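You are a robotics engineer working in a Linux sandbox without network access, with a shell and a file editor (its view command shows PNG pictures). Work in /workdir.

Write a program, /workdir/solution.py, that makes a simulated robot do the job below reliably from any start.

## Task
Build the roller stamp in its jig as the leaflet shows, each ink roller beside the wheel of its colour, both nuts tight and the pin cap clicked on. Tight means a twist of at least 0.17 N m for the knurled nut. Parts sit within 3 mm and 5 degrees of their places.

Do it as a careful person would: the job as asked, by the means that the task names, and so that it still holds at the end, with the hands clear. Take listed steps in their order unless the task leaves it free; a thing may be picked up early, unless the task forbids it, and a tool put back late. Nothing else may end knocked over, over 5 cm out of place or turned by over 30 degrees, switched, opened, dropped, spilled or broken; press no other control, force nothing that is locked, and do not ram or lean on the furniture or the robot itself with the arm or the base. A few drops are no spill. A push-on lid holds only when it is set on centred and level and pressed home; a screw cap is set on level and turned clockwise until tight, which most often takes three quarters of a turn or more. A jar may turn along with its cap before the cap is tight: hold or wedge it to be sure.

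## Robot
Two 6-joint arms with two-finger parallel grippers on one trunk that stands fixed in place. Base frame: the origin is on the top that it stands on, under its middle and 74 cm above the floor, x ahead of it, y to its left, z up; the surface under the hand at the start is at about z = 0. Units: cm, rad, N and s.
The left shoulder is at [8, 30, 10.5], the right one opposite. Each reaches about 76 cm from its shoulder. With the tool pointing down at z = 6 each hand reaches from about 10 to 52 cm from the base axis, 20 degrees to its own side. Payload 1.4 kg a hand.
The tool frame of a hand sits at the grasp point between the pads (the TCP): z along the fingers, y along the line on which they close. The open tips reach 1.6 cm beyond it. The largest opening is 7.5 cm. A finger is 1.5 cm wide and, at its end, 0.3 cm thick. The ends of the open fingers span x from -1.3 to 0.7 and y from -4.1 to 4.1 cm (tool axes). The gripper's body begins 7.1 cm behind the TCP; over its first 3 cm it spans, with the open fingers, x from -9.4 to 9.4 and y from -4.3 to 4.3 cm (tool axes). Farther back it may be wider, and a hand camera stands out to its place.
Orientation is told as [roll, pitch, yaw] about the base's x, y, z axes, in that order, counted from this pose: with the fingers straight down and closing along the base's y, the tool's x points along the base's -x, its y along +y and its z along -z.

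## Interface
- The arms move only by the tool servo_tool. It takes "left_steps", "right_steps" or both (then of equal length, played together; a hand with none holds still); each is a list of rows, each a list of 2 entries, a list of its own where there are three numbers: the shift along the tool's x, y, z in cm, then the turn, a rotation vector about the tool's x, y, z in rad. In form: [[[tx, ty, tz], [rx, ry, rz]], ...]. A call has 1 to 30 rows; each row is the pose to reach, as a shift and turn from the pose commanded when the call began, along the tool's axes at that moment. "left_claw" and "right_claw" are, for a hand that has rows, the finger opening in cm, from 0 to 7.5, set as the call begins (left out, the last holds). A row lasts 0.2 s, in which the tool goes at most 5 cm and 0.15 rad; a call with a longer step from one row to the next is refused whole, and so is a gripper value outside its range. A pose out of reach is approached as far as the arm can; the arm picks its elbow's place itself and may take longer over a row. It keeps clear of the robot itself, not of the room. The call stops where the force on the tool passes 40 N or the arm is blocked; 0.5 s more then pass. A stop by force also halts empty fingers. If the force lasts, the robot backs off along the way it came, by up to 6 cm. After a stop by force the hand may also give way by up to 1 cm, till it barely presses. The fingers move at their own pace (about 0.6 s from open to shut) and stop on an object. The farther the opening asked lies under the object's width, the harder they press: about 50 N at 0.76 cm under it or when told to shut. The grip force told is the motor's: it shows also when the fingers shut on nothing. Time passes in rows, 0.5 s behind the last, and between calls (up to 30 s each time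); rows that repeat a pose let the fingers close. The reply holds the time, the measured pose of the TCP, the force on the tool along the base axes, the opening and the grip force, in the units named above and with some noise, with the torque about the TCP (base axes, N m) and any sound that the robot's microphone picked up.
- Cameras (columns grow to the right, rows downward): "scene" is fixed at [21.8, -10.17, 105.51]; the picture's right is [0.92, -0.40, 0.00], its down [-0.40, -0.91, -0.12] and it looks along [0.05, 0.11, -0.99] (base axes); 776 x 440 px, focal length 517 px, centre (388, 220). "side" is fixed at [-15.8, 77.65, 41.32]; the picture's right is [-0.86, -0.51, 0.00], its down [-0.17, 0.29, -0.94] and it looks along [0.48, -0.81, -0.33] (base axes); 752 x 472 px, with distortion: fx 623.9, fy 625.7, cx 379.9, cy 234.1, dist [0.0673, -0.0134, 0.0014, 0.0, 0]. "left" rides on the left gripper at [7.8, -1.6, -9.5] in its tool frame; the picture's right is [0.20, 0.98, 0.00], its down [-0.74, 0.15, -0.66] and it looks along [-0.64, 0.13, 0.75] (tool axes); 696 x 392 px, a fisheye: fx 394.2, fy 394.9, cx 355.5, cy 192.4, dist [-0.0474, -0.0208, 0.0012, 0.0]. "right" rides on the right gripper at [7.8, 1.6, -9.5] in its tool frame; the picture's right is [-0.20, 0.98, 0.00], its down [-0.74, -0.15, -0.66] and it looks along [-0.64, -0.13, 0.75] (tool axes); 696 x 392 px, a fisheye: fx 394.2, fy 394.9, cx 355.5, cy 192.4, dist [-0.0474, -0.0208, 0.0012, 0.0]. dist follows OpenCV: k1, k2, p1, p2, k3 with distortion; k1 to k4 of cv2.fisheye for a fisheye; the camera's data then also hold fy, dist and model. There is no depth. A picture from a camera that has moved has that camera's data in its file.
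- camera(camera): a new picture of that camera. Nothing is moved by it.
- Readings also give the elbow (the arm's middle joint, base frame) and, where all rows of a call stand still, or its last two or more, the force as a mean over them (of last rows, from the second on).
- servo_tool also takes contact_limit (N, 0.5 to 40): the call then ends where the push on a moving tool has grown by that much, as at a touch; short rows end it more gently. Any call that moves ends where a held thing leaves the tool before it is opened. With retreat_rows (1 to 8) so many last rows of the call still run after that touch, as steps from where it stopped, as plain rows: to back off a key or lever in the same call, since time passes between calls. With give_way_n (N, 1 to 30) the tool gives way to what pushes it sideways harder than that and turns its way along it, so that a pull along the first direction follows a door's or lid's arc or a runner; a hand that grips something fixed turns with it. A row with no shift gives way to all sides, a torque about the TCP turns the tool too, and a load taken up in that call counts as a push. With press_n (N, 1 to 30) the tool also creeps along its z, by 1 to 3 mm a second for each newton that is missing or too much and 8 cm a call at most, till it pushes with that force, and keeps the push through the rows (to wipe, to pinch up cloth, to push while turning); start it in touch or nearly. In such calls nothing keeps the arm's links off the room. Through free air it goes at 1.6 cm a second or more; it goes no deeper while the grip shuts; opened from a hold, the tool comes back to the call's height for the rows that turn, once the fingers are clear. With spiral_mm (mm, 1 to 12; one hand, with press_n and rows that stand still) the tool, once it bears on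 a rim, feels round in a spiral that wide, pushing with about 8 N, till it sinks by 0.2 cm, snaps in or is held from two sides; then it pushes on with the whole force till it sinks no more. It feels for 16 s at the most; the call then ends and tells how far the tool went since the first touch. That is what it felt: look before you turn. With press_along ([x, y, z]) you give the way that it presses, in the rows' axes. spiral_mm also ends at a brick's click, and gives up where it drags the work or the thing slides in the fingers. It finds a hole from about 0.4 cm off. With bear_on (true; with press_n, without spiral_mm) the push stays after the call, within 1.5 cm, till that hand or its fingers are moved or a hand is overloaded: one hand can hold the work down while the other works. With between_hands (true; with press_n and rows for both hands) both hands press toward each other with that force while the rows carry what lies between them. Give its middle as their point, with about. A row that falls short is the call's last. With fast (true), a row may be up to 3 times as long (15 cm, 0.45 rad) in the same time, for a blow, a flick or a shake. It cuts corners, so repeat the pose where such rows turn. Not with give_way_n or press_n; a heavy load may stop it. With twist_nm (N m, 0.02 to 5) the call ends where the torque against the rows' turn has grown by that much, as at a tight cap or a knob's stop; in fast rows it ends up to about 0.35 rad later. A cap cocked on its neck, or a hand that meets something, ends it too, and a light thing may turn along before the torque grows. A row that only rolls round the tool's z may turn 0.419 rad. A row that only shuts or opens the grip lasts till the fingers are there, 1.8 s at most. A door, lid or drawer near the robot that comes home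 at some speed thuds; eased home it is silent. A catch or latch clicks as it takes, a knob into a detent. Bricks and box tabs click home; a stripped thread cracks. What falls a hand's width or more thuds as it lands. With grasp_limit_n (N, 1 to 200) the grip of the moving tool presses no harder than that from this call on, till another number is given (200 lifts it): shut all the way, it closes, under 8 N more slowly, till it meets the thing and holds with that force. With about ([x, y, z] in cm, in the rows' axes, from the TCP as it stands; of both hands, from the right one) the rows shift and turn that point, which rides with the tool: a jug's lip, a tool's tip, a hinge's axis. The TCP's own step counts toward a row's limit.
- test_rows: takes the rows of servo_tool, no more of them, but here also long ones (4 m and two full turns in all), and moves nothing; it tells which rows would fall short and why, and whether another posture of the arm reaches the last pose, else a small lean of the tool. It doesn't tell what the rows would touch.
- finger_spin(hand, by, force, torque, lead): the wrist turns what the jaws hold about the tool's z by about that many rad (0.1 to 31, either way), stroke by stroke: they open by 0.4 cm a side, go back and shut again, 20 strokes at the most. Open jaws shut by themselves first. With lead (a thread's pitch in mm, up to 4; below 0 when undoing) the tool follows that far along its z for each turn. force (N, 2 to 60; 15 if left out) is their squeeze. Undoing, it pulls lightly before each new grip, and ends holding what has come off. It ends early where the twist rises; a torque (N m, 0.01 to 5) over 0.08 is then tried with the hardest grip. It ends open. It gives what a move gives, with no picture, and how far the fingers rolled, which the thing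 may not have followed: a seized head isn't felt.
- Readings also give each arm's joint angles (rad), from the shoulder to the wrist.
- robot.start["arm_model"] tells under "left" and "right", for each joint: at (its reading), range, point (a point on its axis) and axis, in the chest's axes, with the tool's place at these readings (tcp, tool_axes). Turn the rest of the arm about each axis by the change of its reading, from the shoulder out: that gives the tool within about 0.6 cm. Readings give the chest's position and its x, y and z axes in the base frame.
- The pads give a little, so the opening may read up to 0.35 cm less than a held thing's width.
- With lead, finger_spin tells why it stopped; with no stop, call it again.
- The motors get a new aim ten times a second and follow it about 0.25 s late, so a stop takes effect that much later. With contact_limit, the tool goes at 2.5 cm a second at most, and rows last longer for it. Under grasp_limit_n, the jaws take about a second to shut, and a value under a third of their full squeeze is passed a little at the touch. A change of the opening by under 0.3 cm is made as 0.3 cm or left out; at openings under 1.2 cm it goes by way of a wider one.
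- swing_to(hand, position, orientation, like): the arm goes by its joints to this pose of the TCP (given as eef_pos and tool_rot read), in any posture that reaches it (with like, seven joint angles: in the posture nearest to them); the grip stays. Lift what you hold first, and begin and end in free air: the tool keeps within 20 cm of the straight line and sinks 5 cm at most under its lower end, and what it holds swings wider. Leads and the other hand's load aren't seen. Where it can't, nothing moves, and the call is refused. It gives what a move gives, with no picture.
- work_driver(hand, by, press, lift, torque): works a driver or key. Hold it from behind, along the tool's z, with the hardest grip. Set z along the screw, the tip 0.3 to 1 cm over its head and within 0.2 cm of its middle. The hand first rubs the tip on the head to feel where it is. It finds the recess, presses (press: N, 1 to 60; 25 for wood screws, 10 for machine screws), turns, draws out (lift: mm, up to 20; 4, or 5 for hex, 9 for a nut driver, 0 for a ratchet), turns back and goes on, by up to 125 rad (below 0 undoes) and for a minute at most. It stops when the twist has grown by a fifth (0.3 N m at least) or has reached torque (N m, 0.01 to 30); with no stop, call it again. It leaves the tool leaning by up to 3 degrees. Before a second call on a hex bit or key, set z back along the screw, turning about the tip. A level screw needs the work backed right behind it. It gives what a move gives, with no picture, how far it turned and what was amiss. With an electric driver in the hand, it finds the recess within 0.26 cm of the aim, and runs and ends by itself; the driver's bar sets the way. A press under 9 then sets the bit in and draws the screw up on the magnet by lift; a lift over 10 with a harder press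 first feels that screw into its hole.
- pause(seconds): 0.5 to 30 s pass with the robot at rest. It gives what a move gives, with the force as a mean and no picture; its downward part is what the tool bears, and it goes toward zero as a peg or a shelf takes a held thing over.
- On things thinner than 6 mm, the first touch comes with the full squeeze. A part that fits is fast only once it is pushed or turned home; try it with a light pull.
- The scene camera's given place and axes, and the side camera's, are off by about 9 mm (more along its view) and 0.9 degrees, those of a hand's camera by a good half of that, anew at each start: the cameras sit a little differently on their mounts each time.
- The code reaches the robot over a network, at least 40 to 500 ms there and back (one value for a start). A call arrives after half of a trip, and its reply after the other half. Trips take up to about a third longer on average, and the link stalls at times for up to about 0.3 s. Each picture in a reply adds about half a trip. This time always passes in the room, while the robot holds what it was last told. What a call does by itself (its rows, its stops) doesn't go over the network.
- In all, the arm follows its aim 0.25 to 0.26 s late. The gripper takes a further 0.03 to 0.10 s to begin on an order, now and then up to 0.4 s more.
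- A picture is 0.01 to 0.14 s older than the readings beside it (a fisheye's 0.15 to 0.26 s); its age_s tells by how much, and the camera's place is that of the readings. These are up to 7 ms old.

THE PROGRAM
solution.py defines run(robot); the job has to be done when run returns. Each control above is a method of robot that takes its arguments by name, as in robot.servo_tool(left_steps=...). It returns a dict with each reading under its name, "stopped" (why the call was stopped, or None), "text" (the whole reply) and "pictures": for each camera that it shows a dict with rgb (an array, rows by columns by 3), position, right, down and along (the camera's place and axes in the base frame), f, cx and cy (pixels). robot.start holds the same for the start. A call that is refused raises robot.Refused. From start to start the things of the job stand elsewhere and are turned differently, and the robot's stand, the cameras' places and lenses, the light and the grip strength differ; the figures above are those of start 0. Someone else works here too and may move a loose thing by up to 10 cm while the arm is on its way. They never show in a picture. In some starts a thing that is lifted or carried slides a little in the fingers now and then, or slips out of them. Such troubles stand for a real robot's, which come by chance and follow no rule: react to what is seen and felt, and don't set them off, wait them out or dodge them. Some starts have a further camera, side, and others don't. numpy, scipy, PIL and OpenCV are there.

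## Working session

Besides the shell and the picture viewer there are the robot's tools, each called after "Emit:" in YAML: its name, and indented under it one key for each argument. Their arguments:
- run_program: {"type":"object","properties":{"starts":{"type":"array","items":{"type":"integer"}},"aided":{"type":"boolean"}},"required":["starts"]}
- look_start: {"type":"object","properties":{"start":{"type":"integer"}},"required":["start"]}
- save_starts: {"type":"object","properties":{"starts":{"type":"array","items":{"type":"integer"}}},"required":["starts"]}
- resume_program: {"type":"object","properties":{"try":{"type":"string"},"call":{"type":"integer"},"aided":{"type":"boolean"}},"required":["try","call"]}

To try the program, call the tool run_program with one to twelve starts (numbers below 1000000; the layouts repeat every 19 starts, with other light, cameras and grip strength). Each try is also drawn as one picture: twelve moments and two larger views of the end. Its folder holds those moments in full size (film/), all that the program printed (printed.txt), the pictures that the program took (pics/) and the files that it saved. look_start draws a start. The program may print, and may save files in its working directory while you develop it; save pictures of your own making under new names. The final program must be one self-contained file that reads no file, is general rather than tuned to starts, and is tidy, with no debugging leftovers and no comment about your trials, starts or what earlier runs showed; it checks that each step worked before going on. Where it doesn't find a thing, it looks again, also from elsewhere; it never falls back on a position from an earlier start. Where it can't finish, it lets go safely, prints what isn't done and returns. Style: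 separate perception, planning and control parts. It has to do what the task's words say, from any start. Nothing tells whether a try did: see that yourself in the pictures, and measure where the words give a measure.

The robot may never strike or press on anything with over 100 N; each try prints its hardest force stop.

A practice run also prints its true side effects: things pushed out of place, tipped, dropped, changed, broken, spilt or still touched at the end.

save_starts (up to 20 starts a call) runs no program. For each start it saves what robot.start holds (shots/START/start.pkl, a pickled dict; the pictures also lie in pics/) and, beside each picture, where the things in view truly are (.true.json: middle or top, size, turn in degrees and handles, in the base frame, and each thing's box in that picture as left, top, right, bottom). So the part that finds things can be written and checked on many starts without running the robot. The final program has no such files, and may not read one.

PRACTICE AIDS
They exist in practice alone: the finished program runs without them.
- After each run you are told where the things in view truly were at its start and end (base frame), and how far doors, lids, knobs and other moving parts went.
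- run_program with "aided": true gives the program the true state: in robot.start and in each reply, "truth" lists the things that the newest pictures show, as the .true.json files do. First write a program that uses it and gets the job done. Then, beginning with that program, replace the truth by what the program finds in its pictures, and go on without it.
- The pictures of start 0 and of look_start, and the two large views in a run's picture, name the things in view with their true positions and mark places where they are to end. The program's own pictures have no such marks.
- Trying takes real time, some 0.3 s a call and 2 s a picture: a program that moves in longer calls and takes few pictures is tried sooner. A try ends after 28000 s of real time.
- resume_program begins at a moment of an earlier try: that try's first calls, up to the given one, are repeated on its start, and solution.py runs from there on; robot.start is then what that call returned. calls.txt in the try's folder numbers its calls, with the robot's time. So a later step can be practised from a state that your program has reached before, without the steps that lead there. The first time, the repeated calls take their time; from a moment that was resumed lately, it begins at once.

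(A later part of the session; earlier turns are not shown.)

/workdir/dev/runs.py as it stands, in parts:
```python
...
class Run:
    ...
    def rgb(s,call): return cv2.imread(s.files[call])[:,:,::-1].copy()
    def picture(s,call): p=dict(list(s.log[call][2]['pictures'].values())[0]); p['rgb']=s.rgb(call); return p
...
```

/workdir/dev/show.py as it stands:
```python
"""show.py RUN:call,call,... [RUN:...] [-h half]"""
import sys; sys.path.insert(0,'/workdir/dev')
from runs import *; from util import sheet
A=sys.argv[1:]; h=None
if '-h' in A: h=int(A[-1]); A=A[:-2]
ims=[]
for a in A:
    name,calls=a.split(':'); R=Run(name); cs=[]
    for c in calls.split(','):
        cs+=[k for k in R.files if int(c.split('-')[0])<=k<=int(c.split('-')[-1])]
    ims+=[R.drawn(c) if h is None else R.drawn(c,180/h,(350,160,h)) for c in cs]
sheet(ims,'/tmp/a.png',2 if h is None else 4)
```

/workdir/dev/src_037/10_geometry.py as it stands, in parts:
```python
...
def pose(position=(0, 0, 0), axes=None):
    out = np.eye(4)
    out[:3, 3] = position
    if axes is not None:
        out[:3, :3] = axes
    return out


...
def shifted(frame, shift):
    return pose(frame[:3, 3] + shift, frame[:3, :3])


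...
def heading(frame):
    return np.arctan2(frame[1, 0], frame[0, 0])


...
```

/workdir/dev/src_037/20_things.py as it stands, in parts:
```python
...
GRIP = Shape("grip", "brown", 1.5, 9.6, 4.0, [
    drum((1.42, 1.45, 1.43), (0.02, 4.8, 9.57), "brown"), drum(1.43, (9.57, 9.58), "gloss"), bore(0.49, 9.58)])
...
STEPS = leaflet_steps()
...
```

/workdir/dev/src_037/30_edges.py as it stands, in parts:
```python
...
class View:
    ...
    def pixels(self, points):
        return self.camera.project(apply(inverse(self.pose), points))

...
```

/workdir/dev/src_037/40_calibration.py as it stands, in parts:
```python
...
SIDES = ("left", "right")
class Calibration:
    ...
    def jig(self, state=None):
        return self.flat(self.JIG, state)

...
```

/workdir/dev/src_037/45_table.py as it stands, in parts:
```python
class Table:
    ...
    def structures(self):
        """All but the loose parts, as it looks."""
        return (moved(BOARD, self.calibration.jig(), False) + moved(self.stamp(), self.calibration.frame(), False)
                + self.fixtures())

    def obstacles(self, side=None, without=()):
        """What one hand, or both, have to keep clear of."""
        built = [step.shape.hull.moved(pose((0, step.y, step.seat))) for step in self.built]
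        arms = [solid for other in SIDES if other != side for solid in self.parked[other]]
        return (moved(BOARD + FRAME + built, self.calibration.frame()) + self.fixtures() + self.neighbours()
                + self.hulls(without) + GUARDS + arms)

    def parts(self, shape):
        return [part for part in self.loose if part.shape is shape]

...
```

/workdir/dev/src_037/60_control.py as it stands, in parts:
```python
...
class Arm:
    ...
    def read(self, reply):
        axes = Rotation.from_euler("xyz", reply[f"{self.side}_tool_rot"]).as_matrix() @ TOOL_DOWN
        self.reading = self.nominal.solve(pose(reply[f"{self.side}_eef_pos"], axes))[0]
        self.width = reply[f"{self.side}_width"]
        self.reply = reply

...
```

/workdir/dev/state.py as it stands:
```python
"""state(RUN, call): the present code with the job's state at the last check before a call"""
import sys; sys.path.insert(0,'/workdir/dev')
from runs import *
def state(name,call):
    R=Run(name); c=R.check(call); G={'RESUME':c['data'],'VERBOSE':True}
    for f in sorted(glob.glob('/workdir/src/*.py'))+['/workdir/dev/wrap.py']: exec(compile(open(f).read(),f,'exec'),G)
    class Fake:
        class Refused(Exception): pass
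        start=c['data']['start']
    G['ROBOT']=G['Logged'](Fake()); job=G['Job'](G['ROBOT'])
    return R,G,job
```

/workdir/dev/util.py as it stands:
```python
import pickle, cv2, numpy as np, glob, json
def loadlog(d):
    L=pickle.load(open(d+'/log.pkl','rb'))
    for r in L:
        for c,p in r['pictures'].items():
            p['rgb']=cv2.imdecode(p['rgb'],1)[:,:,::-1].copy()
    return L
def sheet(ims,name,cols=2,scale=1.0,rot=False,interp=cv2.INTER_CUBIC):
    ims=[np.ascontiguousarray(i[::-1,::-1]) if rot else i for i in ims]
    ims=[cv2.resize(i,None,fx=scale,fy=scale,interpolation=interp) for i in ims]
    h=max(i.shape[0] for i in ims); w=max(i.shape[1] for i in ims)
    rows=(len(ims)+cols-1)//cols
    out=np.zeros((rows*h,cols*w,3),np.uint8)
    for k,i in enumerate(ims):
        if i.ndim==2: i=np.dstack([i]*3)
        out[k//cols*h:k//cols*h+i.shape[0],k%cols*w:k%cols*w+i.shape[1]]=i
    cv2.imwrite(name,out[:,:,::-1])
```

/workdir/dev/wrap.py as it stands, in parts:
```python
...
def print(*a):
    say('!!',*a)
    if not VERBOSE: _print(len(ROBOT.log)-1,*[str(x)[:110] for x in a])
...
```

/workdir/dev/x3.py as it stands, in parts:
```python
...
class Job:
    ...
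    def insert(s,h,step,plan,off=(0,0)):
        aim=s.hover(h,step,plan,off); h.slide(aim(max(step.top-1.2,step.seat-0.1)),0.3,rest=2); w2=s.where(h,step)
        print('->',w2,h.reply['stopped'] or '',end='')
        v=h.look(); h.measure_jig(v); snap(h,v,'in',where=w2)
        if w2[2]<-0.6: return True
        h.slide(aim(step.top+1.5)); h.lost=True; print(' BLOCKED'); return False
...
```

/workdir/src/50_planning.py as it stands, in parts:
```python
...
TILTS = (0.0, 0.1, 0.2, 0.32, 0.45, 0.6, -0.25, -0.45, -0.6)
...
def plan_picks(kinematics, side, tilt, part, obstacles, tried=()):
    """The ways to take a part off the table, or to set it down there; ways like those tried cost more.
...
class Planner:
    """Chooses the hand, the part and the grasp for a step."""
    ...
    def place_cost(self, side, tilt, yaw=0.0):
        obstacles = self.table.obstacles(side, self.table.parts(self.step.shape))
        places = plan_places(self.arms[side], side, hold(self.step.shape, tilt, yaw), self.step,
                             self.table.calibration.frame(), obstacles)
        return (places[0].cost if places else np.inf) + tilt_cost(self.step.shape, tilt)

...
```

View /tmp/a.png

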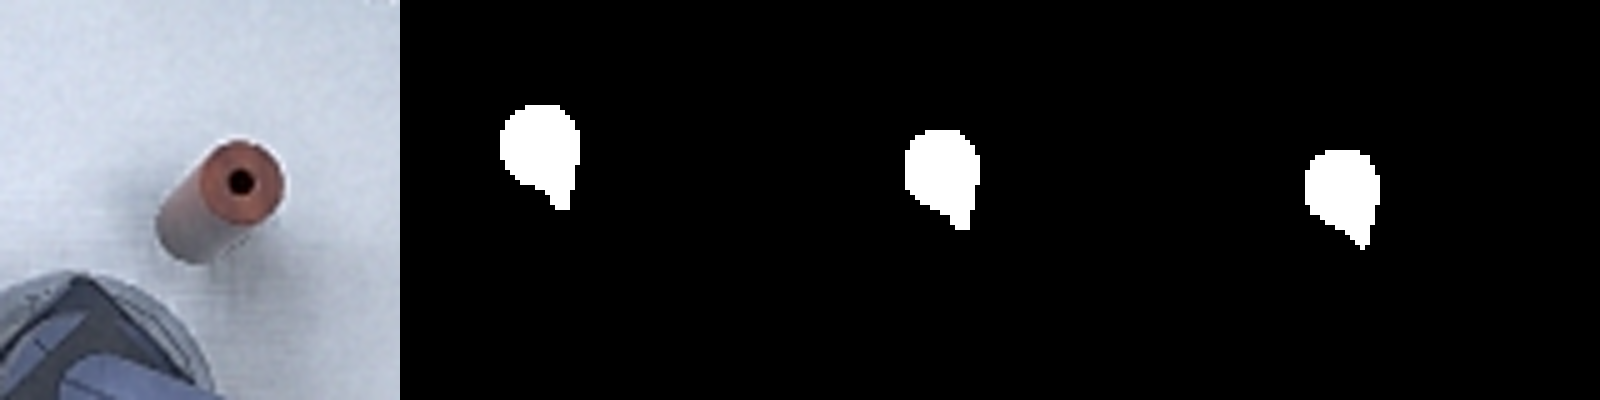

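```bash
cd /workdir; cat src/60_control.py; grep -B12 -A6 "can't get where" runs/039_start25/lines.txt | cut -c1-170; grep -B12 -A6 "can't get where" runs/039_start38/lines.txt | cut -c1-170
```

```text
# ======================================================================================
# Control: one arm
# ======================================================================================

class Mishap(Exception):
    """Something didn't go as it should."""


class Arm:
    """Leads an arm along paths of true joint angles, with its friction and play allowed for."""

    FRICTION = np.array([8.0, 9.0, 20.0, 20.5, 17.5, 18.0]) / 1000
    DROOP = np.array([0.0, -3.5, -2.5, 0.0, 0.0, 0.0]) / 1000
    PLAY = np.array([3.0, 1.2, 0.0, 1.0, 1.0, 3.3]) / 1000

    def __init__(self, robot, side, calibration):
        self.robot, self.side, self.calibration = robot, side, calibration
        self.nominal = calibration.nominal[side]
        self.way = np.zeros(6)
        self.read(robot.start)
        self.command = self.reading.copy()

    def call(self, control, **arguments):
        try:
            return getattr(self.robot, control)(**arguments)
        except self.robot.Refused as refusal:
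            raise Mishap(f"the {self.side} arm refused a move: {refusal}") from refusal

    def read(self, reply):
        axes = Rotation.from_euler("xyz", reply[f"{self.side}_tool_rot"]).as_matrix() @ TOOL_DOWN
        self.reading = self.nominal.solve(pose(reply[f"{self.side}_eef_pos"], axes))[0]
        self.width = reply[f"{self.side}_width"]
        self.reply = reply

    @property
    def kinematics(self):
        return self.calibration.kinematics(self.side)

    @property
    def joints(self):
        return self.reading - self.PLAY * self.way + self.calibration.offsets(self.side, self.reading)

    @property
    def tool(self):
        return self.kinematics.forward(self.joints)

    def aim(self, joints, way):
        """The command that brings the joints to these angles, moving the given way."""
        friction = self.FRICTION + np.eye(6)[1] * 0.0226 * abs(self.nominal.loads(joints)[1] + 0.03)
        reading = joints - self.calibration.offsets(self.side, joints - self.joints + self.reading)
        return np.clip(reading + way * (friction + self.PLAY) + self.DROOP, *self.nominal.limits.T)

    def follow(self, path, width=None, rest=1):
        """Goes through rows of joint angles; a joint that turns round is first wound up for it."""
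        commands, last, way = [], self.joints, self.way
        for joints in path:
            turned = np.where(np.abs(joints - last) > 0.0012, np.sign(joints - last), way)
            if not commands and (turned != way).any():
                commands.append(np.where(turned != way, self.aim(last, turned), self.command))
            way, last = turned, np.where(np.abs(joints - last) > 0.0012, joints, last)
            commands.append(self.aim(joints, way))
        self.way = way
        self.send(commands + commands[-1:] * rest, width)

    def send(self, commands, width=None, **options):
        """Sends joint commands as rows of tool poses."""
        rows, last = [], self.command
        for command in commands:
            step = pose_step(self.nominal.forward(last), self.nominal.forward(command))
            count = int(max(np.linalg.norm(step[:3]) / 4.5, np.linalg.norm(step[3:]) / 0.135)) + 1
            rows += list(np.linspace(last, command, count + 1)[1:])
            last = command
        for first in range(0, len(rows), 30):
            origin = self.nominal.forward(self.command)
            steps = [pose_step(origin, self.nominal.forward(row)).reshape(2, 3).tolist() for row in rows[first:first + 30]]
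            claw = {} if width is None else {f"{self.side}_claw": float(np.clip(width, 0, 7.5))}
            self.read(self.call("servo_tool", **{f"{self.side}_steps": steps}, **claw, **options))
            self.command = rows[first:first + 30][-1]
            if self.reply["stopped"]:
                self.command = self.reading.copy()
                raise Mishap(self.reply["stopped"])
            if f"{self.side} hand out of reach" in self.reply["text"]:
                self.command = self.reading.copy()
                self.anchor()
                raise Mishap(f"the {self.side} hand can't get where it should")

    def anchor(self):
        """Commands an absolute pose, so that the rows' starting point is known."""
        self.command = np.clip(self.command, *(self.nominal.limits + [0.02, -0.02]).T)
        target = self.nominal.forward(self.command)
        angles = Rotation.from_matrix(target[:3, :3] @ TOOL_DOWN).as_euler("xyz")
        self.read(self.call("swing_to", hand=self.side, position=target[:3, 3].tolist(), orientation=angles.tolist(),
                            like=np.insert(self.command, 2, 0.0).tolist()))

    def grip(self, width, **options):
        self.send([self.command], width, **options)

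    def look(self):
        view = View(self.robot.camera(camera=self.side)["pictures"][self.side])
        told = self.nominal.solve(view.camera.told @ inverse(camera_mount(self.side)))[0]
        view.side, view.width, view.joints = self.side, self.width, told - self.PLAY * self.way
        self.reading = told
        self.calibration.place(view)
        return view
1187  2124     nudge 0.02 w 2.34
1189  2127     nudge 0.00 w 2.34
1191  2129     nudge 0.03 w 2.34
1193  2131     nudge -0.01 w 2.34
1195  2134     nudge -0.00 w 2.34
1197  2136     nudge -0.04 w 2.34
1199  2138     nudge 0.01 w 2.34
1201  2140     nudge 0.15 w 2.34
1203  2142     nudge 0.21 w 2.34
1205  2144     nudge 0.26 w 2.34
1207  2146     nudge 0.23 w 2.34
1209  2148     nudge 0.20 w 2.34
1212  2151 !! tightening the nut: the right hand can't get where it should
1215  2162 == 20 tightening the nut
1218  2169     jig 0.65/496 x2 5 LOW
1218  2169     height -0.06
1221  2175     slide straddle err [ 0.07  0.   -0.07] z 13.59
1222  2177     nudge 0.00 w 4.26
1223  2178     nudge -0.01 w 4.26
 749  1424     nudge 0.00 w 2.26
 751  1426     nudge 0.00 w 2.26
 753  1428     nudge 0.01 w 2.26
 755  1430     nudge 0.01 w 2.26
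 757  1432     nudge -0.03 w 2.26
 762  1442     nudge 0.02 w 2.34
 764  1443     nudge 0.03 w 2.34
 766  1445     nudge 0.12 w 2.34
 768  1447     nudge 0.14 w 2.34
 770  1449     nudge 0.20 w 2.34
 772  1450     nudge 0.23 w 2.34
 774  1452     nudge 0.22 w 2.34
 777  1455 !! tightening the nut: the left hand can't get where it should
 780  1463 == 18 tightening the nut
 783  1470     jig 0.59/463 x2 4 LOW
 783  1470     height 0.26
 786  1475     slide straddle err [-0.14  0.06  0.2 ] z 13.82
 787  1476     nudge 0.00 w 4.25
 788  1478     nudge 0.00 w 4.25
```

```bash
cd /workdir; python - <<'E'
import sys; sys.path.insert(0,'/workdir/dev')
from runs import *
for d in sorted(glob.glob('runs/039_*')):
    R=Run(d[5:]); N=[n for n in R.notes if n['tag'] in('nut','base')]
    ok=[n for n in N if n['tag']=='nut' and isinstance(n['truth'],dict)]
    print(d,len(N),len(ok),set(round(n['truth']['centre'][1]) for n in ok))
E
```

```text
runs/039_start21 240 0 set()
runs/039_start23 301 299 {9}
runs/039_start25 288 0 set()
runs/039_start26 230 160 {9}
runs/039_start28 230 0 set()
runs/039_start31 248 170 {9}
runs/039_start33 243 0 set()
runs/039_start38 233 0 set()
runs/039_start43 266 176 {9}
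runs/039_start51 0 0 set()
runs/039_start55 251 30 {-8}
runs/039_start56 319 0 set()
```

```bash
cd /workdir; python - <<'E'
import sys; sys.path.insert(0,'/workdir/dev')
from runs import *
for d,last in (('039_start23',0),('039_start26',0),('039_start31',0),('039_start43',0)):
    R=Run(d); N=[n for n in R.notes if n['tag'] in('nut','base','check')]
    print(d)
    rows=[]; 
    for i,n in enumerate(N):
        if n['tag']=='check': rows.append(('check',n['index']))
        elif n['tag']=='base': rows.append(('base',np.round(n['raw'],2)))
        elif n['y']>0 and isinstance(n['truth'],dict): rows.append(('n',n))
    # last 14 of tightening, and undo
    i19=[i for i,r in enumerate(rows) if r==('check',19)][0] 
    def show(rs):
        print('   hand',*['%5.0f'%np.degrees(r[1]['hand']) for r in rs]); print('   nut ',*['%5.0f'%r[1]['truth']['yaw'] for r in rs]); print('   twst',*['%5.2f'%r[1]['twist'] for r in rs]); print('   raw ',*['%5.2f'%r[1]['raw'] for r in rs]); print('   z',rs[-1][1]['truth']['centre'],rs[-1][1]['truth']['foot_top_z'])
    show([r for r in rows[:i19] if r[0]=='n'][-16:])
    ib=[i for i,r in enumerate(rows) if r[0]=='base' and len(r)==2][0]; print('  base',rows[ib][1])
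    u=[r for r in rows[ib:] if r[0]=='n']
    if u: show(u)
E
```

```text
039_start23
   hand   134   125   118   109   101    93    86  -162  -170  -178   175   167   164   161   158   156
   nut    -33   -42   -49   -58   -66   -74   -82   -90   -97  -106  -113  -121  -123  -126  -129  -131
   twst -0.00  0.01 -0.02 -0.01  0.00 -0.03  0.02 -0.01  0.03  0.04  0.08  0.16  0.19  0.26  0.25  0.35
   raw   0.08  0.09  0.06  0.07  0.08  0.05  0.09  0.07  0.10  0.12  0.16  0.24  0.27  0.34  0.32  0.43
   z [34.0, 9.3, 12.2] [11.6, 12.9]
  base [ 0.   -0.08 -0.06 -0.04 -0.05]
   hand   121   122   124   126   128   129   131   133   135   136   138   140   141   143   145   147   148   150   152   153   155   157
   nut   -130  -129  -128  -126  -124  -122  -121  -119  -117  -116  -114  -112  -111  -109  -107  -105  -104  -102  -100   -99   -97   -95
   twst -0.09 -0.14 -0.01 -0.00 -0.02  0.00 -0.00 -0.04  0.04 -0.02 -0.07  0.09 -0.06 -0.00  0.03  0.01 -0.00  0.00  0.03  0.01  0.01 -0.04
   raw  -0.15 -0.21 -0.10 -0.10 -0.12 -0.10 -0.10 -0.14 -0.06 -0.12 -0.18 -0.01 -0.17 -0.11 -0.08 -0.09 -0.10 -0.10 -0.08 -0.10 -0.09 -0.14
   z [34.0, 9.3, 12.3] [11.7, 12.9]
039_start26
   hand
   nut 
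   twst
   raw Traceback (most recent call last):
  File "<stdin>", line 15, in <module>
  File "<stdin>", line 14, in show
IndexError: list index out of range
```

```bash
cd /workdir; python - <<'E'
import sys; sys.path.insert(0,'/workdir/dev')
from runs import *
for d in sorted(glob.glob('runs/039_*')):
    R=Run(d[5:]); N=[n for n in R.notes if n['tag'] in('nut','base','check')]
    if len(N)<100: continue
    print(d)
    for y in (6.25,-6.25):
        T=[n for n in N if n['tag']=='nut' and n['y']==y and n['by']>0][-12:]
        U=[n for n in N if n['tag']=='nut' and n['y']==y and n['by']<0]
        b=np.median([n['raw'] for n in U[8:]])
        print('  T',*['%5.2f'%n['twist'] for n in T],' U',*['%5.2f'%(n['raw']-b) for n in U[:9]])
        if isinstance(T[-1]['truth'],dict) and abs(T[-1]['truth']['centre'][1]-(3+y))<6:
            f=lambda n:'%5.0f'%n['truth']['yaw'] if isinstance(n['truth'],dict) else '    ?'
            print('  n',*map(f,T),' n',*map(f,U[:9]))
            print('  h',*['%5.0f'%np.degrees(n['hand']) for n in T],' h',*['%5.0f'%np.degrees(n['hand']) for n in U[:9]])
E
```

```text
runs/039_start21
  T  0.02 -0.01 -0.02  0.03  0.11  0.20  0.21  0.22  0.22  0.20  0.21  0.48  U  0.06 -0.01 -0.04 -0.15 -0.21 -0.01 -0.02 -0.01  0.00
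  T  0.03  0.00  0.04  0.05  0.02  0.07  0.04  0.09  0.15  0.16  0.20  0.27  U -0.05 -0.09  0.00  0.10  0.01 -0.11 -0.14 -0.08 -0.12
runs/039_start23
  T  0.00 -0.03  0.02 -0.01  0.03  0.04  0.08  0.16  0.19  0.26  0.25  0.35  U -0.05 -0.11  0.00  0.00 -0.02  0.00 -0.00 -0.04  0.04
  n   -66   -74   -82   -90   -97  -106  -113  -121  -123  -126  -129  -131  n  -130  -129  -128  -126  -124  -122  -121  -119  -117
  h   101    93    86  -162  -170  -178   175   167   164   161   158   156  h   121   122   124   126   128   129   131   133   135
  T  0.06  0.07  0.14  0.12  0.04 -0.02  0.03  0.08  0.18  0.21  0.24  0.35  U -0.15 -0.25 -0.19 -0.14 -0.12 -0.03  0.02  0.10  0.05
runs/039_start25
  T  0.21  0.24  0.26  0.25  0.22  0.17  0.10  0.01 -0.02  0.12  0.24  0.43  U -0.07  0.02 -0.00  0.00  0.01 -0.03 -0.02 -0.00 -0.01
  T -0.01 -0.00 -0.04  0.01  0.15  0.21  0.26  0.23  0.20  0.07  0.10  0.35  U  0.02 -0.08 -0.14 -0.06 -0.02  0.05  0.10  0.10  0.18
runs/039_start26
  T  0.00 -0.02 -0.01 -0.00  0.10  0.11  0.21  0.20  0.23  0.24  0.26  0.34  U -0.18 -0.04  0.04 -0.02 -0.01 -0.01  0.01  0.01  0.02
  T -0.03 -0.02  0.04  0.02  0.04  0.05  0.07  0.03  0.07  0.22  0.24  0.29  U -0.11 -0.18 -0.21 -0.10 -0.15 -0.08 -0.06 -0.08 -0.02
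runs/039_start28
  T  0.01  0.05  0.03 -0.01  0.05  0.11  0.17  0.25  0.21  0.23  0.21  0.32  U -0.09 -0.16  0.01  0.06  0.02 -0.04 -0.03 -0.03  0.04
  T  0.03  0.04 -0.02 -0.03 -0.04 -0.01 -0.01  0.16  0.13  0.27  0.27  0.32  U -0.12 -0.18 -0.24 -0.22 -0.12 -0.16 -0.12 -0.07 -0.10
runs/039_start31
  T  0.04  0.04  0.02  0.08  0.14  0.13  0.18  0.23  0.21  0.22  0.21  0.37  U -0.18  0.03  0.04  0.02  0.02  0.02  0.03 -0.01 -0.01
  T -0.01 -0.00  0.01 -0.01 -0.01  0.16  0.17  0.04  0.11  0.15  0.26  0.39  U -0.02 -0.01  0.00 -0.15 -0.19 -0.24 -0.25 -0.18 -0.19
runs/039_start33
  T -0.03 -0.01  0.02  0.10  0.14  0.12  0.16  0.18  0.22  0.21  0.24  0.27  U -0.14 -0.08 -0.09 -0.14 -0.19 -0.02 -0.01 -0.01  0.04
  T  0.04 -0.01  0.02  0.07  0.01 -0.01  0.00  0.05  0.14  0.21  0.18  0.28  U -0.08 -0.20 -0.18 -0.13 -0.12 -0.06 -0.08 -0.06 -0.06
runs/039_start38
  T  0.12  0.14  0.20  0.23  0.22  0.24  0.19  0.07  0.07 -0.01  0.16  0.28  U -0.19  0.01 -0.02  0.03  0.03  0.01 -0.04 -0.02  0.04
  T  0.02 -0.02 -0.04 -0.02  0.00 -0.04  0.05  0.14  0.14  0.21  0.26  0.34  U -0.07 -0.21 -0.26 -0.10 -0.13 -0.08 -0.05 -0.05 -0.01
runs/039_start43
  T -0.03  0.02  0.01  0.10  0.06  0.17  0.18  0.23  0.23  0.25  0.23  0.50  U -0.21 -0.03  0.05  0.04  0.03  0.01 -0.01  0.03  0.02
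  T  0.16  0.20  0.25  0.24  0.17  0.09  0.05  0.05 -0.05  0.13  0.26  0.33  U -0.07 -0.26 -0.15 -0.14 -0.08 -0.04  0.01  0.02  0.01
runs/039_start55
  T  0.04  0.09  0.06  0.17  0.13  0.20  0.20  0.24  0.26  0.26  0.26  0.49  U -0.06  0.05 -0.02  0.04  0.04  0.04  0.00  0.01 -0.03
  T -0.02  0.03  0.03  0.02  0.01 -0.02 -0.01  0.06  0.07  0.17  0.22  0.30  U -0.12 -0.20 -0.15 -0.12 -0.11 -0.05 -0.05 -0.04 -0.04
runs/039_start56
  T  0.05 -0.01  0.04  0.12  0.09  0.14  0.19  0.19  0.21  0.25  0.24  0.27  U -0.07 -0.22  0.03  0.02  0.02 -0.00  0.01 -0.03  0.02
  T -0.02 -0.00  0.02  0.03 -0.03  0.02  0.02  0.03  0.05  0.11  0.25  0.33  U -0.03 -0.09 -0.06 -0.14 -0.07 -0.10 -0.06 -0.07 -0.09
```

```bash
cd /workdir; python - <<'E'
import sys; sys.path.insert(0,'/workdir/dev')
from runs import *
for name,a,b in (('039_start25',1208,1212),('039_start38',773,777)):
    R=Run(name); print(name)
    for k in range(a,b+1):
        n,arg,r=R.log[k]
        if n=='camera': continue
        side='left' if 'left_steps' in arg or arg.get('hand')=='left' else 'right'
        print(k,n,side,arg.get(side+'_claw'),arg.get('grasp_limit_n'),np.round(arg.get(side+'_steps',[0])[-1],3).tolist(),r.get(side+'_eef_pos'),r.get(side+'_width'),r.get(side+'_joint angles'),[l for l in r['text'].split('\n') if 'reach' in l or 'turn about' in l])
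R=Run('039_start56')
for n in R.notes:
    if n['tag']=='survey' and 440<n['call']<462: print(n['call'],[(p[2][0][1][:3],np.round(p[2][1][:2,3],1).tolist(),round(p[2][2],2)) for p in n['seen']])
E
```

```text
039_start25
1209 servo_tool right None None [[-0.538, -0.611, 0.19], [0.023, 0.0, 0.068]] [33.6, -2.89, 13.74] 2.34 [0.794, 0.342, 0.0, 1.36, 1.196, 1.792, 0.754] ["right joints allow a turn about the tool's z of: [1.222, -2.967]"]
1211 servo_tool right 3.2 None [[0.0, 0.0, 0.0], [0.0, 0.0, 0.0]] [33.57, -2.85, 13.77] 3.26 [0.796, 0.342, 0.0, 1.36, 1.196, 1.791, 0.754] ["right hand out of reach, approached as far as the arm can: row 1 (row 1: the arm can't take that pose from this posture; short by 0.0 cm and 0.052 rad)", "right joints allow a turn about the tool's z of: [1.222, -2.967]"]
1212 swing_to right None None 0 [33.53, -2.83, 13.78] 3.26 [0.796, 0.342, 0.0, 1.36, 1.196, 1.791, 0.754] []
039_start38
774 servo_tool left None None [[0.014, 0.012, -0.004], [0.01, 0.001, 0.049]] [33.74, 9.03, 13.73] 2.34 [0.625, 0.262, 0.0, 1.463, 1.229, 1.66, 0.545] ["left joints allow a turn about the tool's z of: [2.618, -1.571]"]
776 servo_tool left 3.2 None [[0.0, 0.0, 0.0], [0.0, 0.0, 0.0]] [33.8, 9.1, 13.77] 3.24 [0.623, 0.26, 0.0, 1.463, 1.23, 1.663, 0.546] ["left hand out of reach, approached as far as the arm can: row 1 (row 1: the arm can't take that pose from this posture; short by 0.0 cm and 0.052 rad)", "left joints allow a turn about the tool's z of: [2.793, -1.571]"]
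777 swing_to left None None 0 [33.82, 9.13, 13.77] 3.24 [0.623, 0.26, 0.0, 1.463, 1.23, 1.663, 0.546] []
458 [('nut', [46.7, 5.0], 0.94), ('gri', [57.1, 5.9], 0.9), ('nut', [48.1, 23.2], 0.9), ('sid', [43.8, 36.8], np.float32(0.9)), ('pin', [24.5, -0.5], 0.89), ('pin', [39.5, 40.0], 0.65)]
459 [('nut', [46.8, 4.9], 0.94), ('sid', [43.7, 36.8], np.float32(0.93)), ('gri', [56.8, 5.9], 0.9), ('nut', [48.1, 23.2], 0.9), ('pin', [24.5, -0.5], 0.88), ('pin', [39.5, 40.0], 0.64), ('pin', [23.8, 67.9], 0.63)]
```

```bash
cd /workdir; cat > /tmp/t.py <<'E'
import sys; sys.path.insert(0,'/workdir/dev')
from state import *
R,G,job=state('039_start56',459)
globals().update({k:v for k,v in G.items() if not k.startswith('__') and k not in('R','print')})
T=job.table; part=T.parts(GRIP)[0]; print(part.pose[:3,3],T.leaflet[:3,3],heading(T.leaflet),job.calibration.jig()[:3,3])
P=Planner(T,STEPS[14])
for dx in (0,-0.3,0.5):
  p=part._replace(pose=shifted(part.pose,np.array([dx,0,0])))
  for side in SIDES:
    ob=T.obstacles(side,[part]); row=[]
    for tilt in (-0.9,-0.75,*sorted(TILTS),0.75,0.9):
        ps=plan_picks(P.arms[side],side,tilt,p,ob); fr=plan_picks(P.arms[side],side,tilt,p,[])
        row.append('%.2f:%s/%s|%.0f'%(tilt,'%.0f@%.1f'%(ps[0].cost,ps[0].yaw) if ps else '-',len(fr)//2,P.place_cost(side,tilt)))
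    print(dx,side,*row)
E
python /tmp/t.py; python dev/show.py 039_start56:458,463
```

```text
[57.06  5.89  0.  ] [50.61 33.18  0.  ] 0.020000000000000295 [33.67 32.83  0.  ]Traceback (most recent call last):
  File "/tmp/t.py", line 12, in <module>
    ps=plan_picks(P.arms[side],side,tilt,p,ob); fr=plan_picks(P.arms[side],side,tilt,p,[])
                                                   ~~~~~~~~~~^^^^^^^^^^^^^^^^^^^^^^^^^^^^^
  File "/workdir/src/50_planning.py", line 123, in plan_picks
    extras = 8.0 * hidden_share(part, (tools @ camera_mount(side))[:, :3, 3] + UP * 2.0, obstacles)
                   ~~~~~~~~~~~~^^^^^^^^^^^^^^^^^^^^^^^^^^^^^^^^^^^^^^^^^^^^^^^^^^^^^^^^^^^^^^^^^^^^
  File "/workdir/src/50_planning.py", line 110, in hidden_share
    _, depth = nearest_solid(moved(obstacles, pose(-point)), unit(eyes - point))
               ~~~~~~~~~~~~~^^^^^^^^^^^^^^^^^^^^^^^^^^^^^^^^^^^^^^^^^^^^^^^^^^^^
  File "/workdir/src/30_edges.py", line 58, in nearest_solid
    return np.where(np.isfinite(depths.min(0)), depths.argmin(0), -1), depths.min(0)
                                ~~~~~~~~~~^^^
    return umr_minimum(a, axis, None, out, keepdims, initial, where)
ValueError: zero-size array to reduction operation minimum which has no identity
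```

View /tmp/a.png

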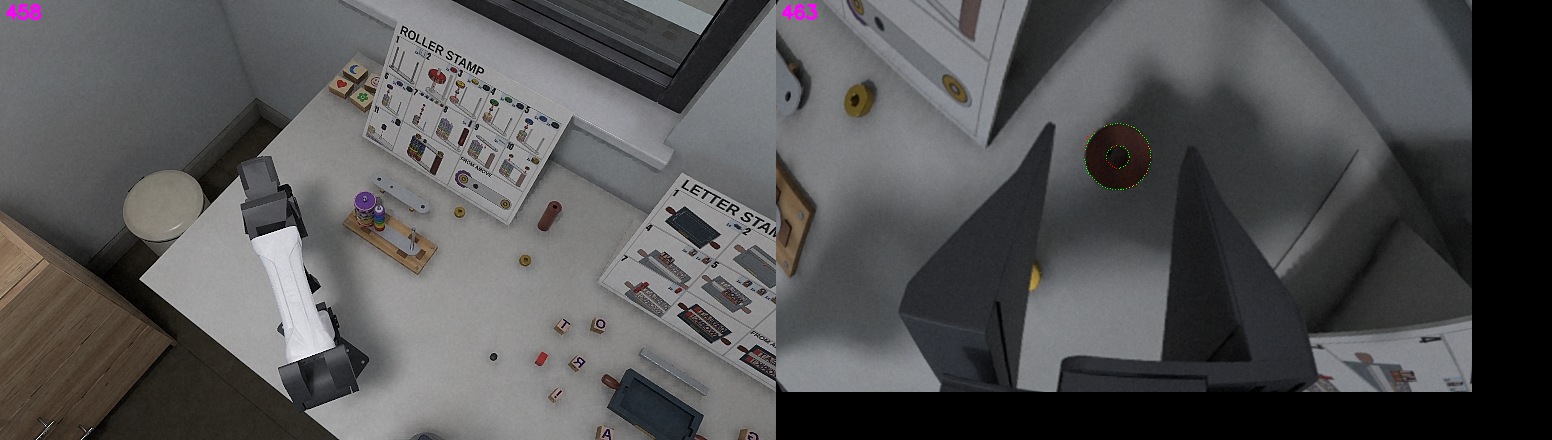

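```bash
cd /workdir; sed -i 's/fr=plan_picks(P.arms\[side\],side,tilt,p,\[\])/fr=plan_picks(P.arms[side],side,tilt,p,[drum(1,(-3,-2),x=57,ys=(6,))])/' /tmp/t.py; python /tmp/t.py; sed -n 40,62p src/30_edges.py; cat src/10_geometry.py | sed -n 60,200p
```

```text
[57.06  5.89  0.  ] [50.61 33.18  0.  ] 0.020000000000000295 [33.67 32.83  0.  ]
0 left -0.90:-/0|7 -0.75:3@-2.6/1|6 -0.60:-/0|6 -0.45:-/0|5 -0.25:-/0|6 0.00:-/0|inf 0.10:-/0|inf 0.20:-/0|1 0.32:-/0|2 0.45:-/0|6 0.60:-/0|7 0.75:0@0.2/8|7 0.90:0@0.3/10|8
0 right -0.90:-/0|inf -0.75:-/0|inf -0.60:-/0|inf -0.45:-/0|inf -0.25:-/0|inf 0.00:-/0|inf 0.10:-/0|inf 0.20:-/0|inf 0.32:-/0|inf 0.45:-/0|inf 0.60:-/0|inf 0.75:-/0|inf 0.90:0@0.7/6|inf
-0.3 left -0.90:-/0|7 -0.75:2@-2.6/1|6 -0.60:2@-2.6/2|6 -0.45:-/0|5 -0.25:-/0|6 0.00:-/0|inf 0.10:-/0|inf 0.20:-/0|1 0.32:-/0|2 0.45:-/0|6 0.60:1@-0.3/2|7 0.75:0@0.0/8|7 0.90:0@0.3/10|8
-0.3 right -0.90:-/0|inf -0.75:-/0|inf -0.60:-/0|inf -0.45:-/0|inf -0.25:-/0|inf 0.00:-/0|inf 0.10:-/0|inf 0.20:-/0|inf 0.32:-/0|inf 0.45:-/0|inf 0.60:-/0|inf 0.75:-/0|inf 0.90:0@0.5/6|inf
0.5 left -0.90:-/0|7 -0.75:-/0|6 -0.60:-/0|6 -0.45:-/0|5 -0.25:-/0|6 0.00:-/0|inf 0.10:-/0|inf 0.20:-/0|1 0.32:-/0|2 0.45:-/0|6 0.60:-/0|7 0.75:0@0.0/8|7 0.90:0@0.3/10|8
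0.5 right -0.90:-/0|inf -0.75:-/0|inf -0.60:-/0|inf -0.45:-/0|inf -0.25:-/0|inf 0.00:-/0|inf 0.10:-/0|inf 0.20:-/0|inf 0.32:-/0|inf 0.45:-/0|inf 0.60:-/0|inf 0.75:-/0|inf 0.90:0@0.7/5|inf
        return self.camera.project(apply(inverse(self.pose), points))

    def ground(self, pixels, height):
        """Where the rays through pixels come down to a height."""
        rays = self.camera.rays(pixels) @ self.pose[:3, :3].T
        reach = (height - self.pose[2, 3]) / np.minimum(rays[..., 2], -1e-3)
        return self.pose[:3, 3] + rays * reach[..., None]


def sample(image, pixels):
    """The image at a grid (rows by columns by 2) of pixels."""
    pixels = pixels.astype(np.float32)
    return cv2.remap(image, pixels[..., 0], pixels[..., 1], cv2.INTER_CUBIC, borderMode=cv2.BORDER_REPLICATE)


def nearest_solid(solids, rays):
    """For each ray, the index of the first solid that it meets (-1: none) and the distance."""
    depths = np.array([solid.depth(rays) for solid in solids])
    return np.where(np.isfinite(depths.min(0)), depths.argmin(0), -1), depths.min(0)


Edges = namedtuple("Edges", "points pixels normals contrast owner")


def heading(frame):
    return np.arctan2(frame[1, 0], frame[0, 0])


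def wrap(angle):
    return (angle + np.pi) % (2 * np.pi) - np.pi


def jacobian(function, x, step=1e-4):
    base = function(x)
    return np.stack([(function(x + step * e) - base) / step for e in np.eye(len(x))], -1)


class Kinematics:
    """Closed-form kinematics of one arm, for single poses or stacks of them."""

    JOINTS = [0, 1, 3, 4, 5, 6]
    SQUARE = np.array([0, 0, np.pi / 2, np.pi / 2, np.pi / 2, 0])

    def __init__(self, start, side):
        model = start["arm_model"][side]
        self.limits = np.array(model["range"])[self.JOINTS]
        points = np.array(model["point"] + [model["tcp"]])[self.JOINTS + [7]]
        points = points + np.round(start["chest position"], 1)
        axes = unit(np.array(model["axis"])[self.JOINTS])
        for j, turn in enumerate(self.SQUARE - np.array(model["at"])[self.JOINTS]):
            spin = rot(axes[j] * turn)
            points[j + 1:] = (points[j + 1:] - points[j]) @ spin.T + points[j]
            axes[j + 1:] = axes[j + 1:] @ spin.T
        self.hand = np.sign(axes[0, 2])
        self.base = np.r_[points[0, :2], 0.0]
        wrist = np.array([points[5, 0], points[5, 1], points[4, 2]])
        self.links = np.diff([self.base, *points[1:4], wrist], axis=0) * [1, 0, 1]
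        self.tool = TOOL_DOWN @ (points[6] - wrist) * [1, 0, 1]
        self.stand = np.eye(4)

    def displaced(self, step):
        """The same arm, shifted and leaning a little about its foot."""
        other = copy(self)
        other.stand = pose(self.base) @ small_pose(step) @ pose(-self.base)
        return other

    def chain(self, q):
        """The tool's pose, and the points of shoulder, elbow, wrist pitch and wrist centre."""
        q = np.asarray(q, float) - self.SQUARE
        swing = self.hand * q[..., 0]
        pitch = np.cumsum(q[..., :4] * [0, 1, 1, 1], axis=-1)
        out = np.cumsum(np.cos(pitch) * self.links[:, 0] + np.sin(pitch) * self.links[:, 2], -1)
        high = np.cumsum(np.cos(pitch) * self.links[:, 2] - np.sin(pitch) * self.links[:, 0], -1)
        points = self.base + np.stack([out * np.cos(swing)[..., None], out * np.sin(swing)[..., None], high], -1)
        angles = np.stack([pitch[..., 3], -self.hand * q[..., 4], -self.hand * q[..., 5]], -1)
        axes = rot(swing[..., None] * UP) @ Rotation.from_euler("YXZ", angles).as_matrix() @ TOOL_DOWN
        frame = np.zeros(q.shape[:-1] + (4, 4))
        frame[..., :3, :3] = axes
        frame[..., :3, 3] = points[..., 3, :] + axes @ self.tool
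        frame[..., 3, 3] = 1
        return self.stand @ frame, apply(self.stand, points)

    def forward(self, q):
        return self.chain(q)[0]

    def loads(self, q):
        """How hard the arm's weight turns each joint, in units of what is usual there."""
        tool, (shoulder, elbow, wrist, centre) = self.chain(q)
        out, hand = rot(self.hand * q[0] * UP)[0] * [1, -1, 0], apply(tool, (-2, 0, -9))
        return np.array([0, (1.2 * elbow + 1.3 * wrist + 0.75 * hand - 3.25 * shoulder) @ out / 100,
                         (0.8 * wrist + 0.75 * hand - 1.55 * elbow) @ out / 40, (hand - wrist) @ out / 10,
                         np.cross(out, hand - centre)[2] * self.hand / 10, 0])

    def solve(self, frame):
        """Joint angles for a pose, and their least room to a limit (negative: out of reach)."""
        frame = inverse(self.stand) @ frame
        axes = frame[..., :3, :3]
        wrist = frame[..., :3, 3] - axes @ self.tool - self.base
        swing = np.arctan2(wrist[..., 1], wrist[..., 0])
        local = rot(-swing[..., None] * UP) @ axes @ TOOL_DOWN
        pitch, roll, spin = np.moveaxis(Rotation.from_matrix(local).as_euler("YXZ"), -1, 0)
        shoulder, upper, fore, drop = self.links
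        out = np.hypot(wrist[..., 0], wrist[..., 1]) - shoulder[0] - np.sin(pitch) * drop[2]
        high = wrist[..., 2] - shoulder[2] - np.cos(pitch) * drop[2]
        a, b, span = np.linalg.norm(upper), np.linalg.norm(fore), np.hypot(out, high)
        stretch = (span ** 2 - a ** 2 - b ** 2) / (2 * a * b)
        bend = np.arccos(np.clip(stretch, -1, 1))
        lean = np.arctan2(out, high) - np.arctan2(b * np.sin(bend), a + b * np.cos(bend))
        q2 = lean - np.arctan2(upper[0], upper[2])
        q3 = lean + bend - np.arctan2(fore[0], fore[2]) - q2
        q = np.stack([self.hand * swing, q2, q3, pitch - q2 - q3, -self.hand * roll, -self.hand * spin], -1)
        q = q + self.SQUARE
        room = np.minimum(q - self.limits[:, 0], self.limits[:, 1] - q).min(-1)
        return q, np.minimum(room, 3 * (0.95 - stretch))


class Camera:
    """A camera's lens (pinhole, radial or fisheye) and its pose as the robot tells it."""

    def __init__(self, picture):
        axes = np.column_stack([picture["right"], picture["down"], picture["along"]])
        self.told = pose(picture["position"], rot(rot_log(axes)))
        self.focal = np.array([picture["f"], picture.get("fy", picture["f"])])
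        self.centre = np.array([picture["cx"], picture["cy"]])
        self.fisheye = picture.get("model") == "fisheye"
        dist = np.asarray(picture.get("dist", np.zeros(4)), float)
        self.terms = np.r_[dist[:4][::-1] if self.fisheye else dist[:2][::-1], 1.0]
        self.size = np.array(picture["rgb"].shape[1::-1])

    def project(self, points):
        """Pixels of points that are given in the camera's own axes."""
        off = np.hypot(points[..., 0], points[..., 1]) + 1e-9
        angle = np.minimum(np.arctan2(off, points[..., 2]), 1.25)
        radius = angle if self.fisheye else np.tan(np.minimum(angle, 1.0))
        radius = radius * np.polyval(self.terms, radius ** 2)
        return points[..., :2] * (radius / off)[..., None] * self.focal + self.centre

    def rays(self, pixels):
        """Unit rays through pixels, in the camera's own axes."""
        plane = (np.asarray(pixels, float) - self.centre) / self.focal
        seen = np.hypot(plane[..., 0], plane[..., 1]) + 1e-9
        radius = seen
        for _ in range(8):
            radius = np.minimum(seen / np.polyval(self.terms, radius ** 2), 1.3)
        angle = radius if self.fisheye else np.arctan(radius)
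        return np.concatenate([plane * (np.sin(angle) / seen)[..., None], np.cos(angle)[..., None]], -1)

    def shows(self, pixels, border=0.0):
        return np.all((pixels >= border) & (pixels <= self.size - 1 - border), axis=-1)
```

```bash
cd /workdir; cp -r src dev/src_039; cat > /tmp/t.py <<'E'
import sys,re; sys.path.insert(0,'/workdir/dev')
from state import *
from util import sheet
rows=[]
for d in sorted(glob.glob('/workdir/runs/03[479]_*')):
    name=d.split('/')[-1]; R=Run(name)
    L=open(d+'/lines.txt').read()
    m=re.findall(r'take grip .*?\[(.*?)\]',L)
    if not m: continue
    xy=np.array(m[-1].split(),float)
    call=[n['call'] for n in R.notes if n['tag']=='check' and n['index']==15][0]
    R,G,job=state(name,call)
    c=[i for i in R.files if i>call and 'scene' in R.files[i]][0]
    v=G['View'](R.picture(c)); v.pose=job.scene_pose
    around=job.table.structures()+[s for side in G['SIDES'] for s in job.table.parked[side]]
    mid=np.r_[xy,4.8]; s=G['sight'](v,G['GRIP'],mid,around)
    ray=G['unit'](mid-v.pose[:3,3]); out=-G['unit'](ray*[1,1,0])*1.4
    px=v.pixels(np.array([s.pose[:3,3]+out+[0,0,z] for z in (2,4,6)])); t=G['sample'](v.tones,px[None])[0].mean(0)
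    p=v.pixels(mid).astype(int); im=np.pad(R.rgb(c),((60,60),(60,60),(0,0)))[p[1]+25:p[1]+95,p[0]+25:p[0]+95]
    rows.append((np.degrees(np.arccos(-ray[2])),name,s.score,t,im,xy))
rows.sort(key=lambda r:r[0])
for r in rows: print('%.0f'%r[0],r[1],'%.2f'%r[2],r[3],r[5])
sheet([cv2.resize(r[4],(175,175),interpolation=cv2.INTER_CUBIC) for r in rows],'/tmp/a.png',8)
E
python /tmp/t.py
```

```text
Traceback (most recent call last):
  File "/tmp/t.py", line 12, in <module>
    R,G,job=state(name,call)
            ~~~~~^^^^^^^^^^^
  File "/workdir/dev/state.py", line 10, in state
    G['ROBOT']=G['Logged'](Fake()); job=G['Job'](G['ROBOT'])
                                        ~~~~~~~~^^^^^^^^^^^^
  File "/workdir/dev/wrap.py", line 43, in new
    def new(*a,**k): return f(old,*a,**k)
                            ~^^^^^^^^^^^^
  File "/workdir/dev/wrap.py", line 53, in _
    for o,d in zip(parts_of(s),RESUME['state']): o.__dict__.update(thaw(d))
                                                                   ~~~~^^^
  File "/workdir/dev/wrap.py", line 37, in thaw
    if isinstance(x,dict): return {k:thaw(v) for k,v in x.items()}
                                     ~~~~^^^
  File "/workdir/dev/wrap.py", line 36, in thaw
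    if isinstance(x,list): return [thaw(y) for y in x]
                                   ~~~~^^^
  File "/workdir/dev/wrap.py", line 35, in thaw
    if isinstance(x,tuple) and len(x) and isinstance(x[0],str) and x[0]=='__nt': return globals()[x[1]](*[thaw(y) for y in x[2]])
                                                                                        ~~~~~~~~~~~~~~~^^^^^^^^^^^^^^^^^^^^^^^^^^
TypeError: Pick.__new__() missing 1 required positional argument: 'part'
```

View /tmp/a.png

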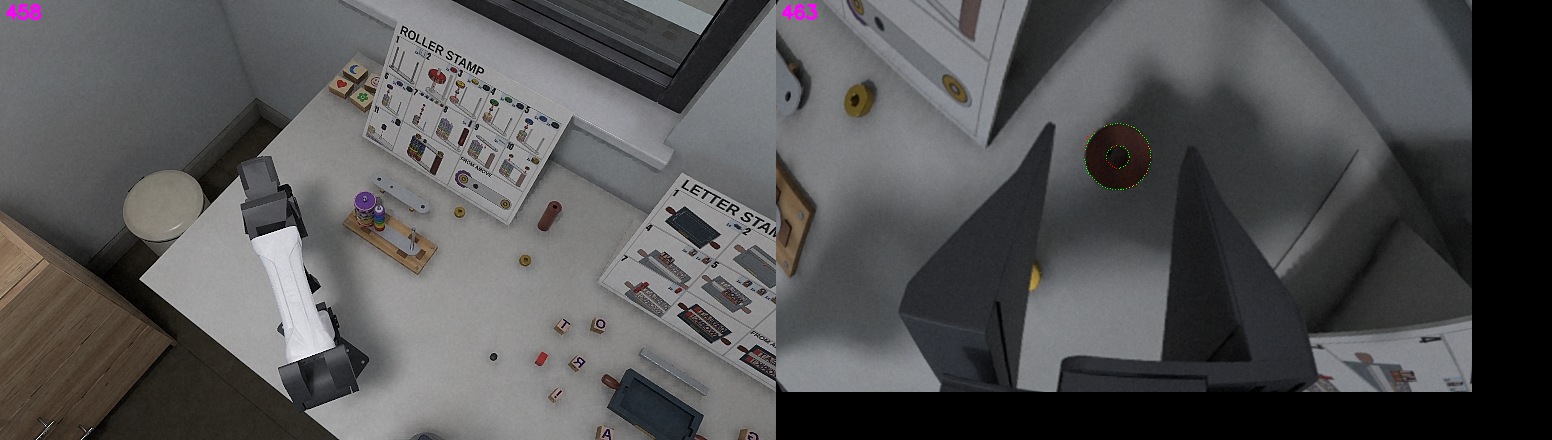

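```bash
cd /workdir; sed -i 's/03\[479\]/03[79]/' /tmp/t.py; python /tmp/t.py
```

```text
4 037_start32 0.91 [-0.27  0.09  0.01] [13.92 12.67]
7 039_start26 0.86 [-0.44  0.09  0.03] [18.14 -4.01]
11 037_start36 0.74 [-0.54  0.07  0.02] [ 1.23 -7.91]
13 039_start55 0.57 [-0.59  0.07  0.01] [ 0.92 -8.45]
14 039_start23 0.83 [-0.69  0.11  0.02] [ 20.44 -17.52]
14 039_start25 0.83 [-0.58  0.18  0.04] [26.7 -5.2]
18 037_start30 0.83 [-0.66  0.21  0.05] [ 29.59 -19.27]
18 037_start22 0.86 [-0.7   0.2   0.07] [ 26.09 -19.04]
21 037_start20 0.85 [-0.76  0.27  0.07] [27.73 -0.34]
22 037_start29 0.88 [-0.9   0.28  0.06] [ 39.5  -11.34]
22 039_start21 0.72 [-0.89  0.23  0.06] [ 41.96 -18.56]
25 039_start43 0.87 [-0.99  0.32  0.1 ] [ 54.23 -26.45]
26 039_start33 0.87 [-0.96  0.33  0.11] [ 38.89 -33.64]
28 037_start35 0.62 [-0.93  0.36  0.12] [ 31.85 -33.95]
28 037_start37 0.91 [-1.06  0.31  0.07] [56.78  6.14]
28 037_start24 0.91 [-1.01  0.33  0.07] [ 55.28 -26.12]
29 037_start19 0.89 [-1.07  0.36  0.08] [ 53.01 -24.49]
30 039_start28 0.91 [-1.06  0.3   0.07] [ 39.92 -25.4 ]
30 039_start56 0.90 [-0.92  0.38  0.1 ] [56.83  5.93]
30 037_start34 0.88 [-1.16  0.32  0.09] [ 44.76 -22.26]
32 039_start38 0.88 [-1.19  0.34  0.08] [ 53.35 -24.53]
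32 039_start31 0.91 [-1.16  0.35  0.06] [ 49.98 -23.24]
33 037_start84 0.91 [-1.06  0.38  0.11] [ 41.46 -33.1 ]
```

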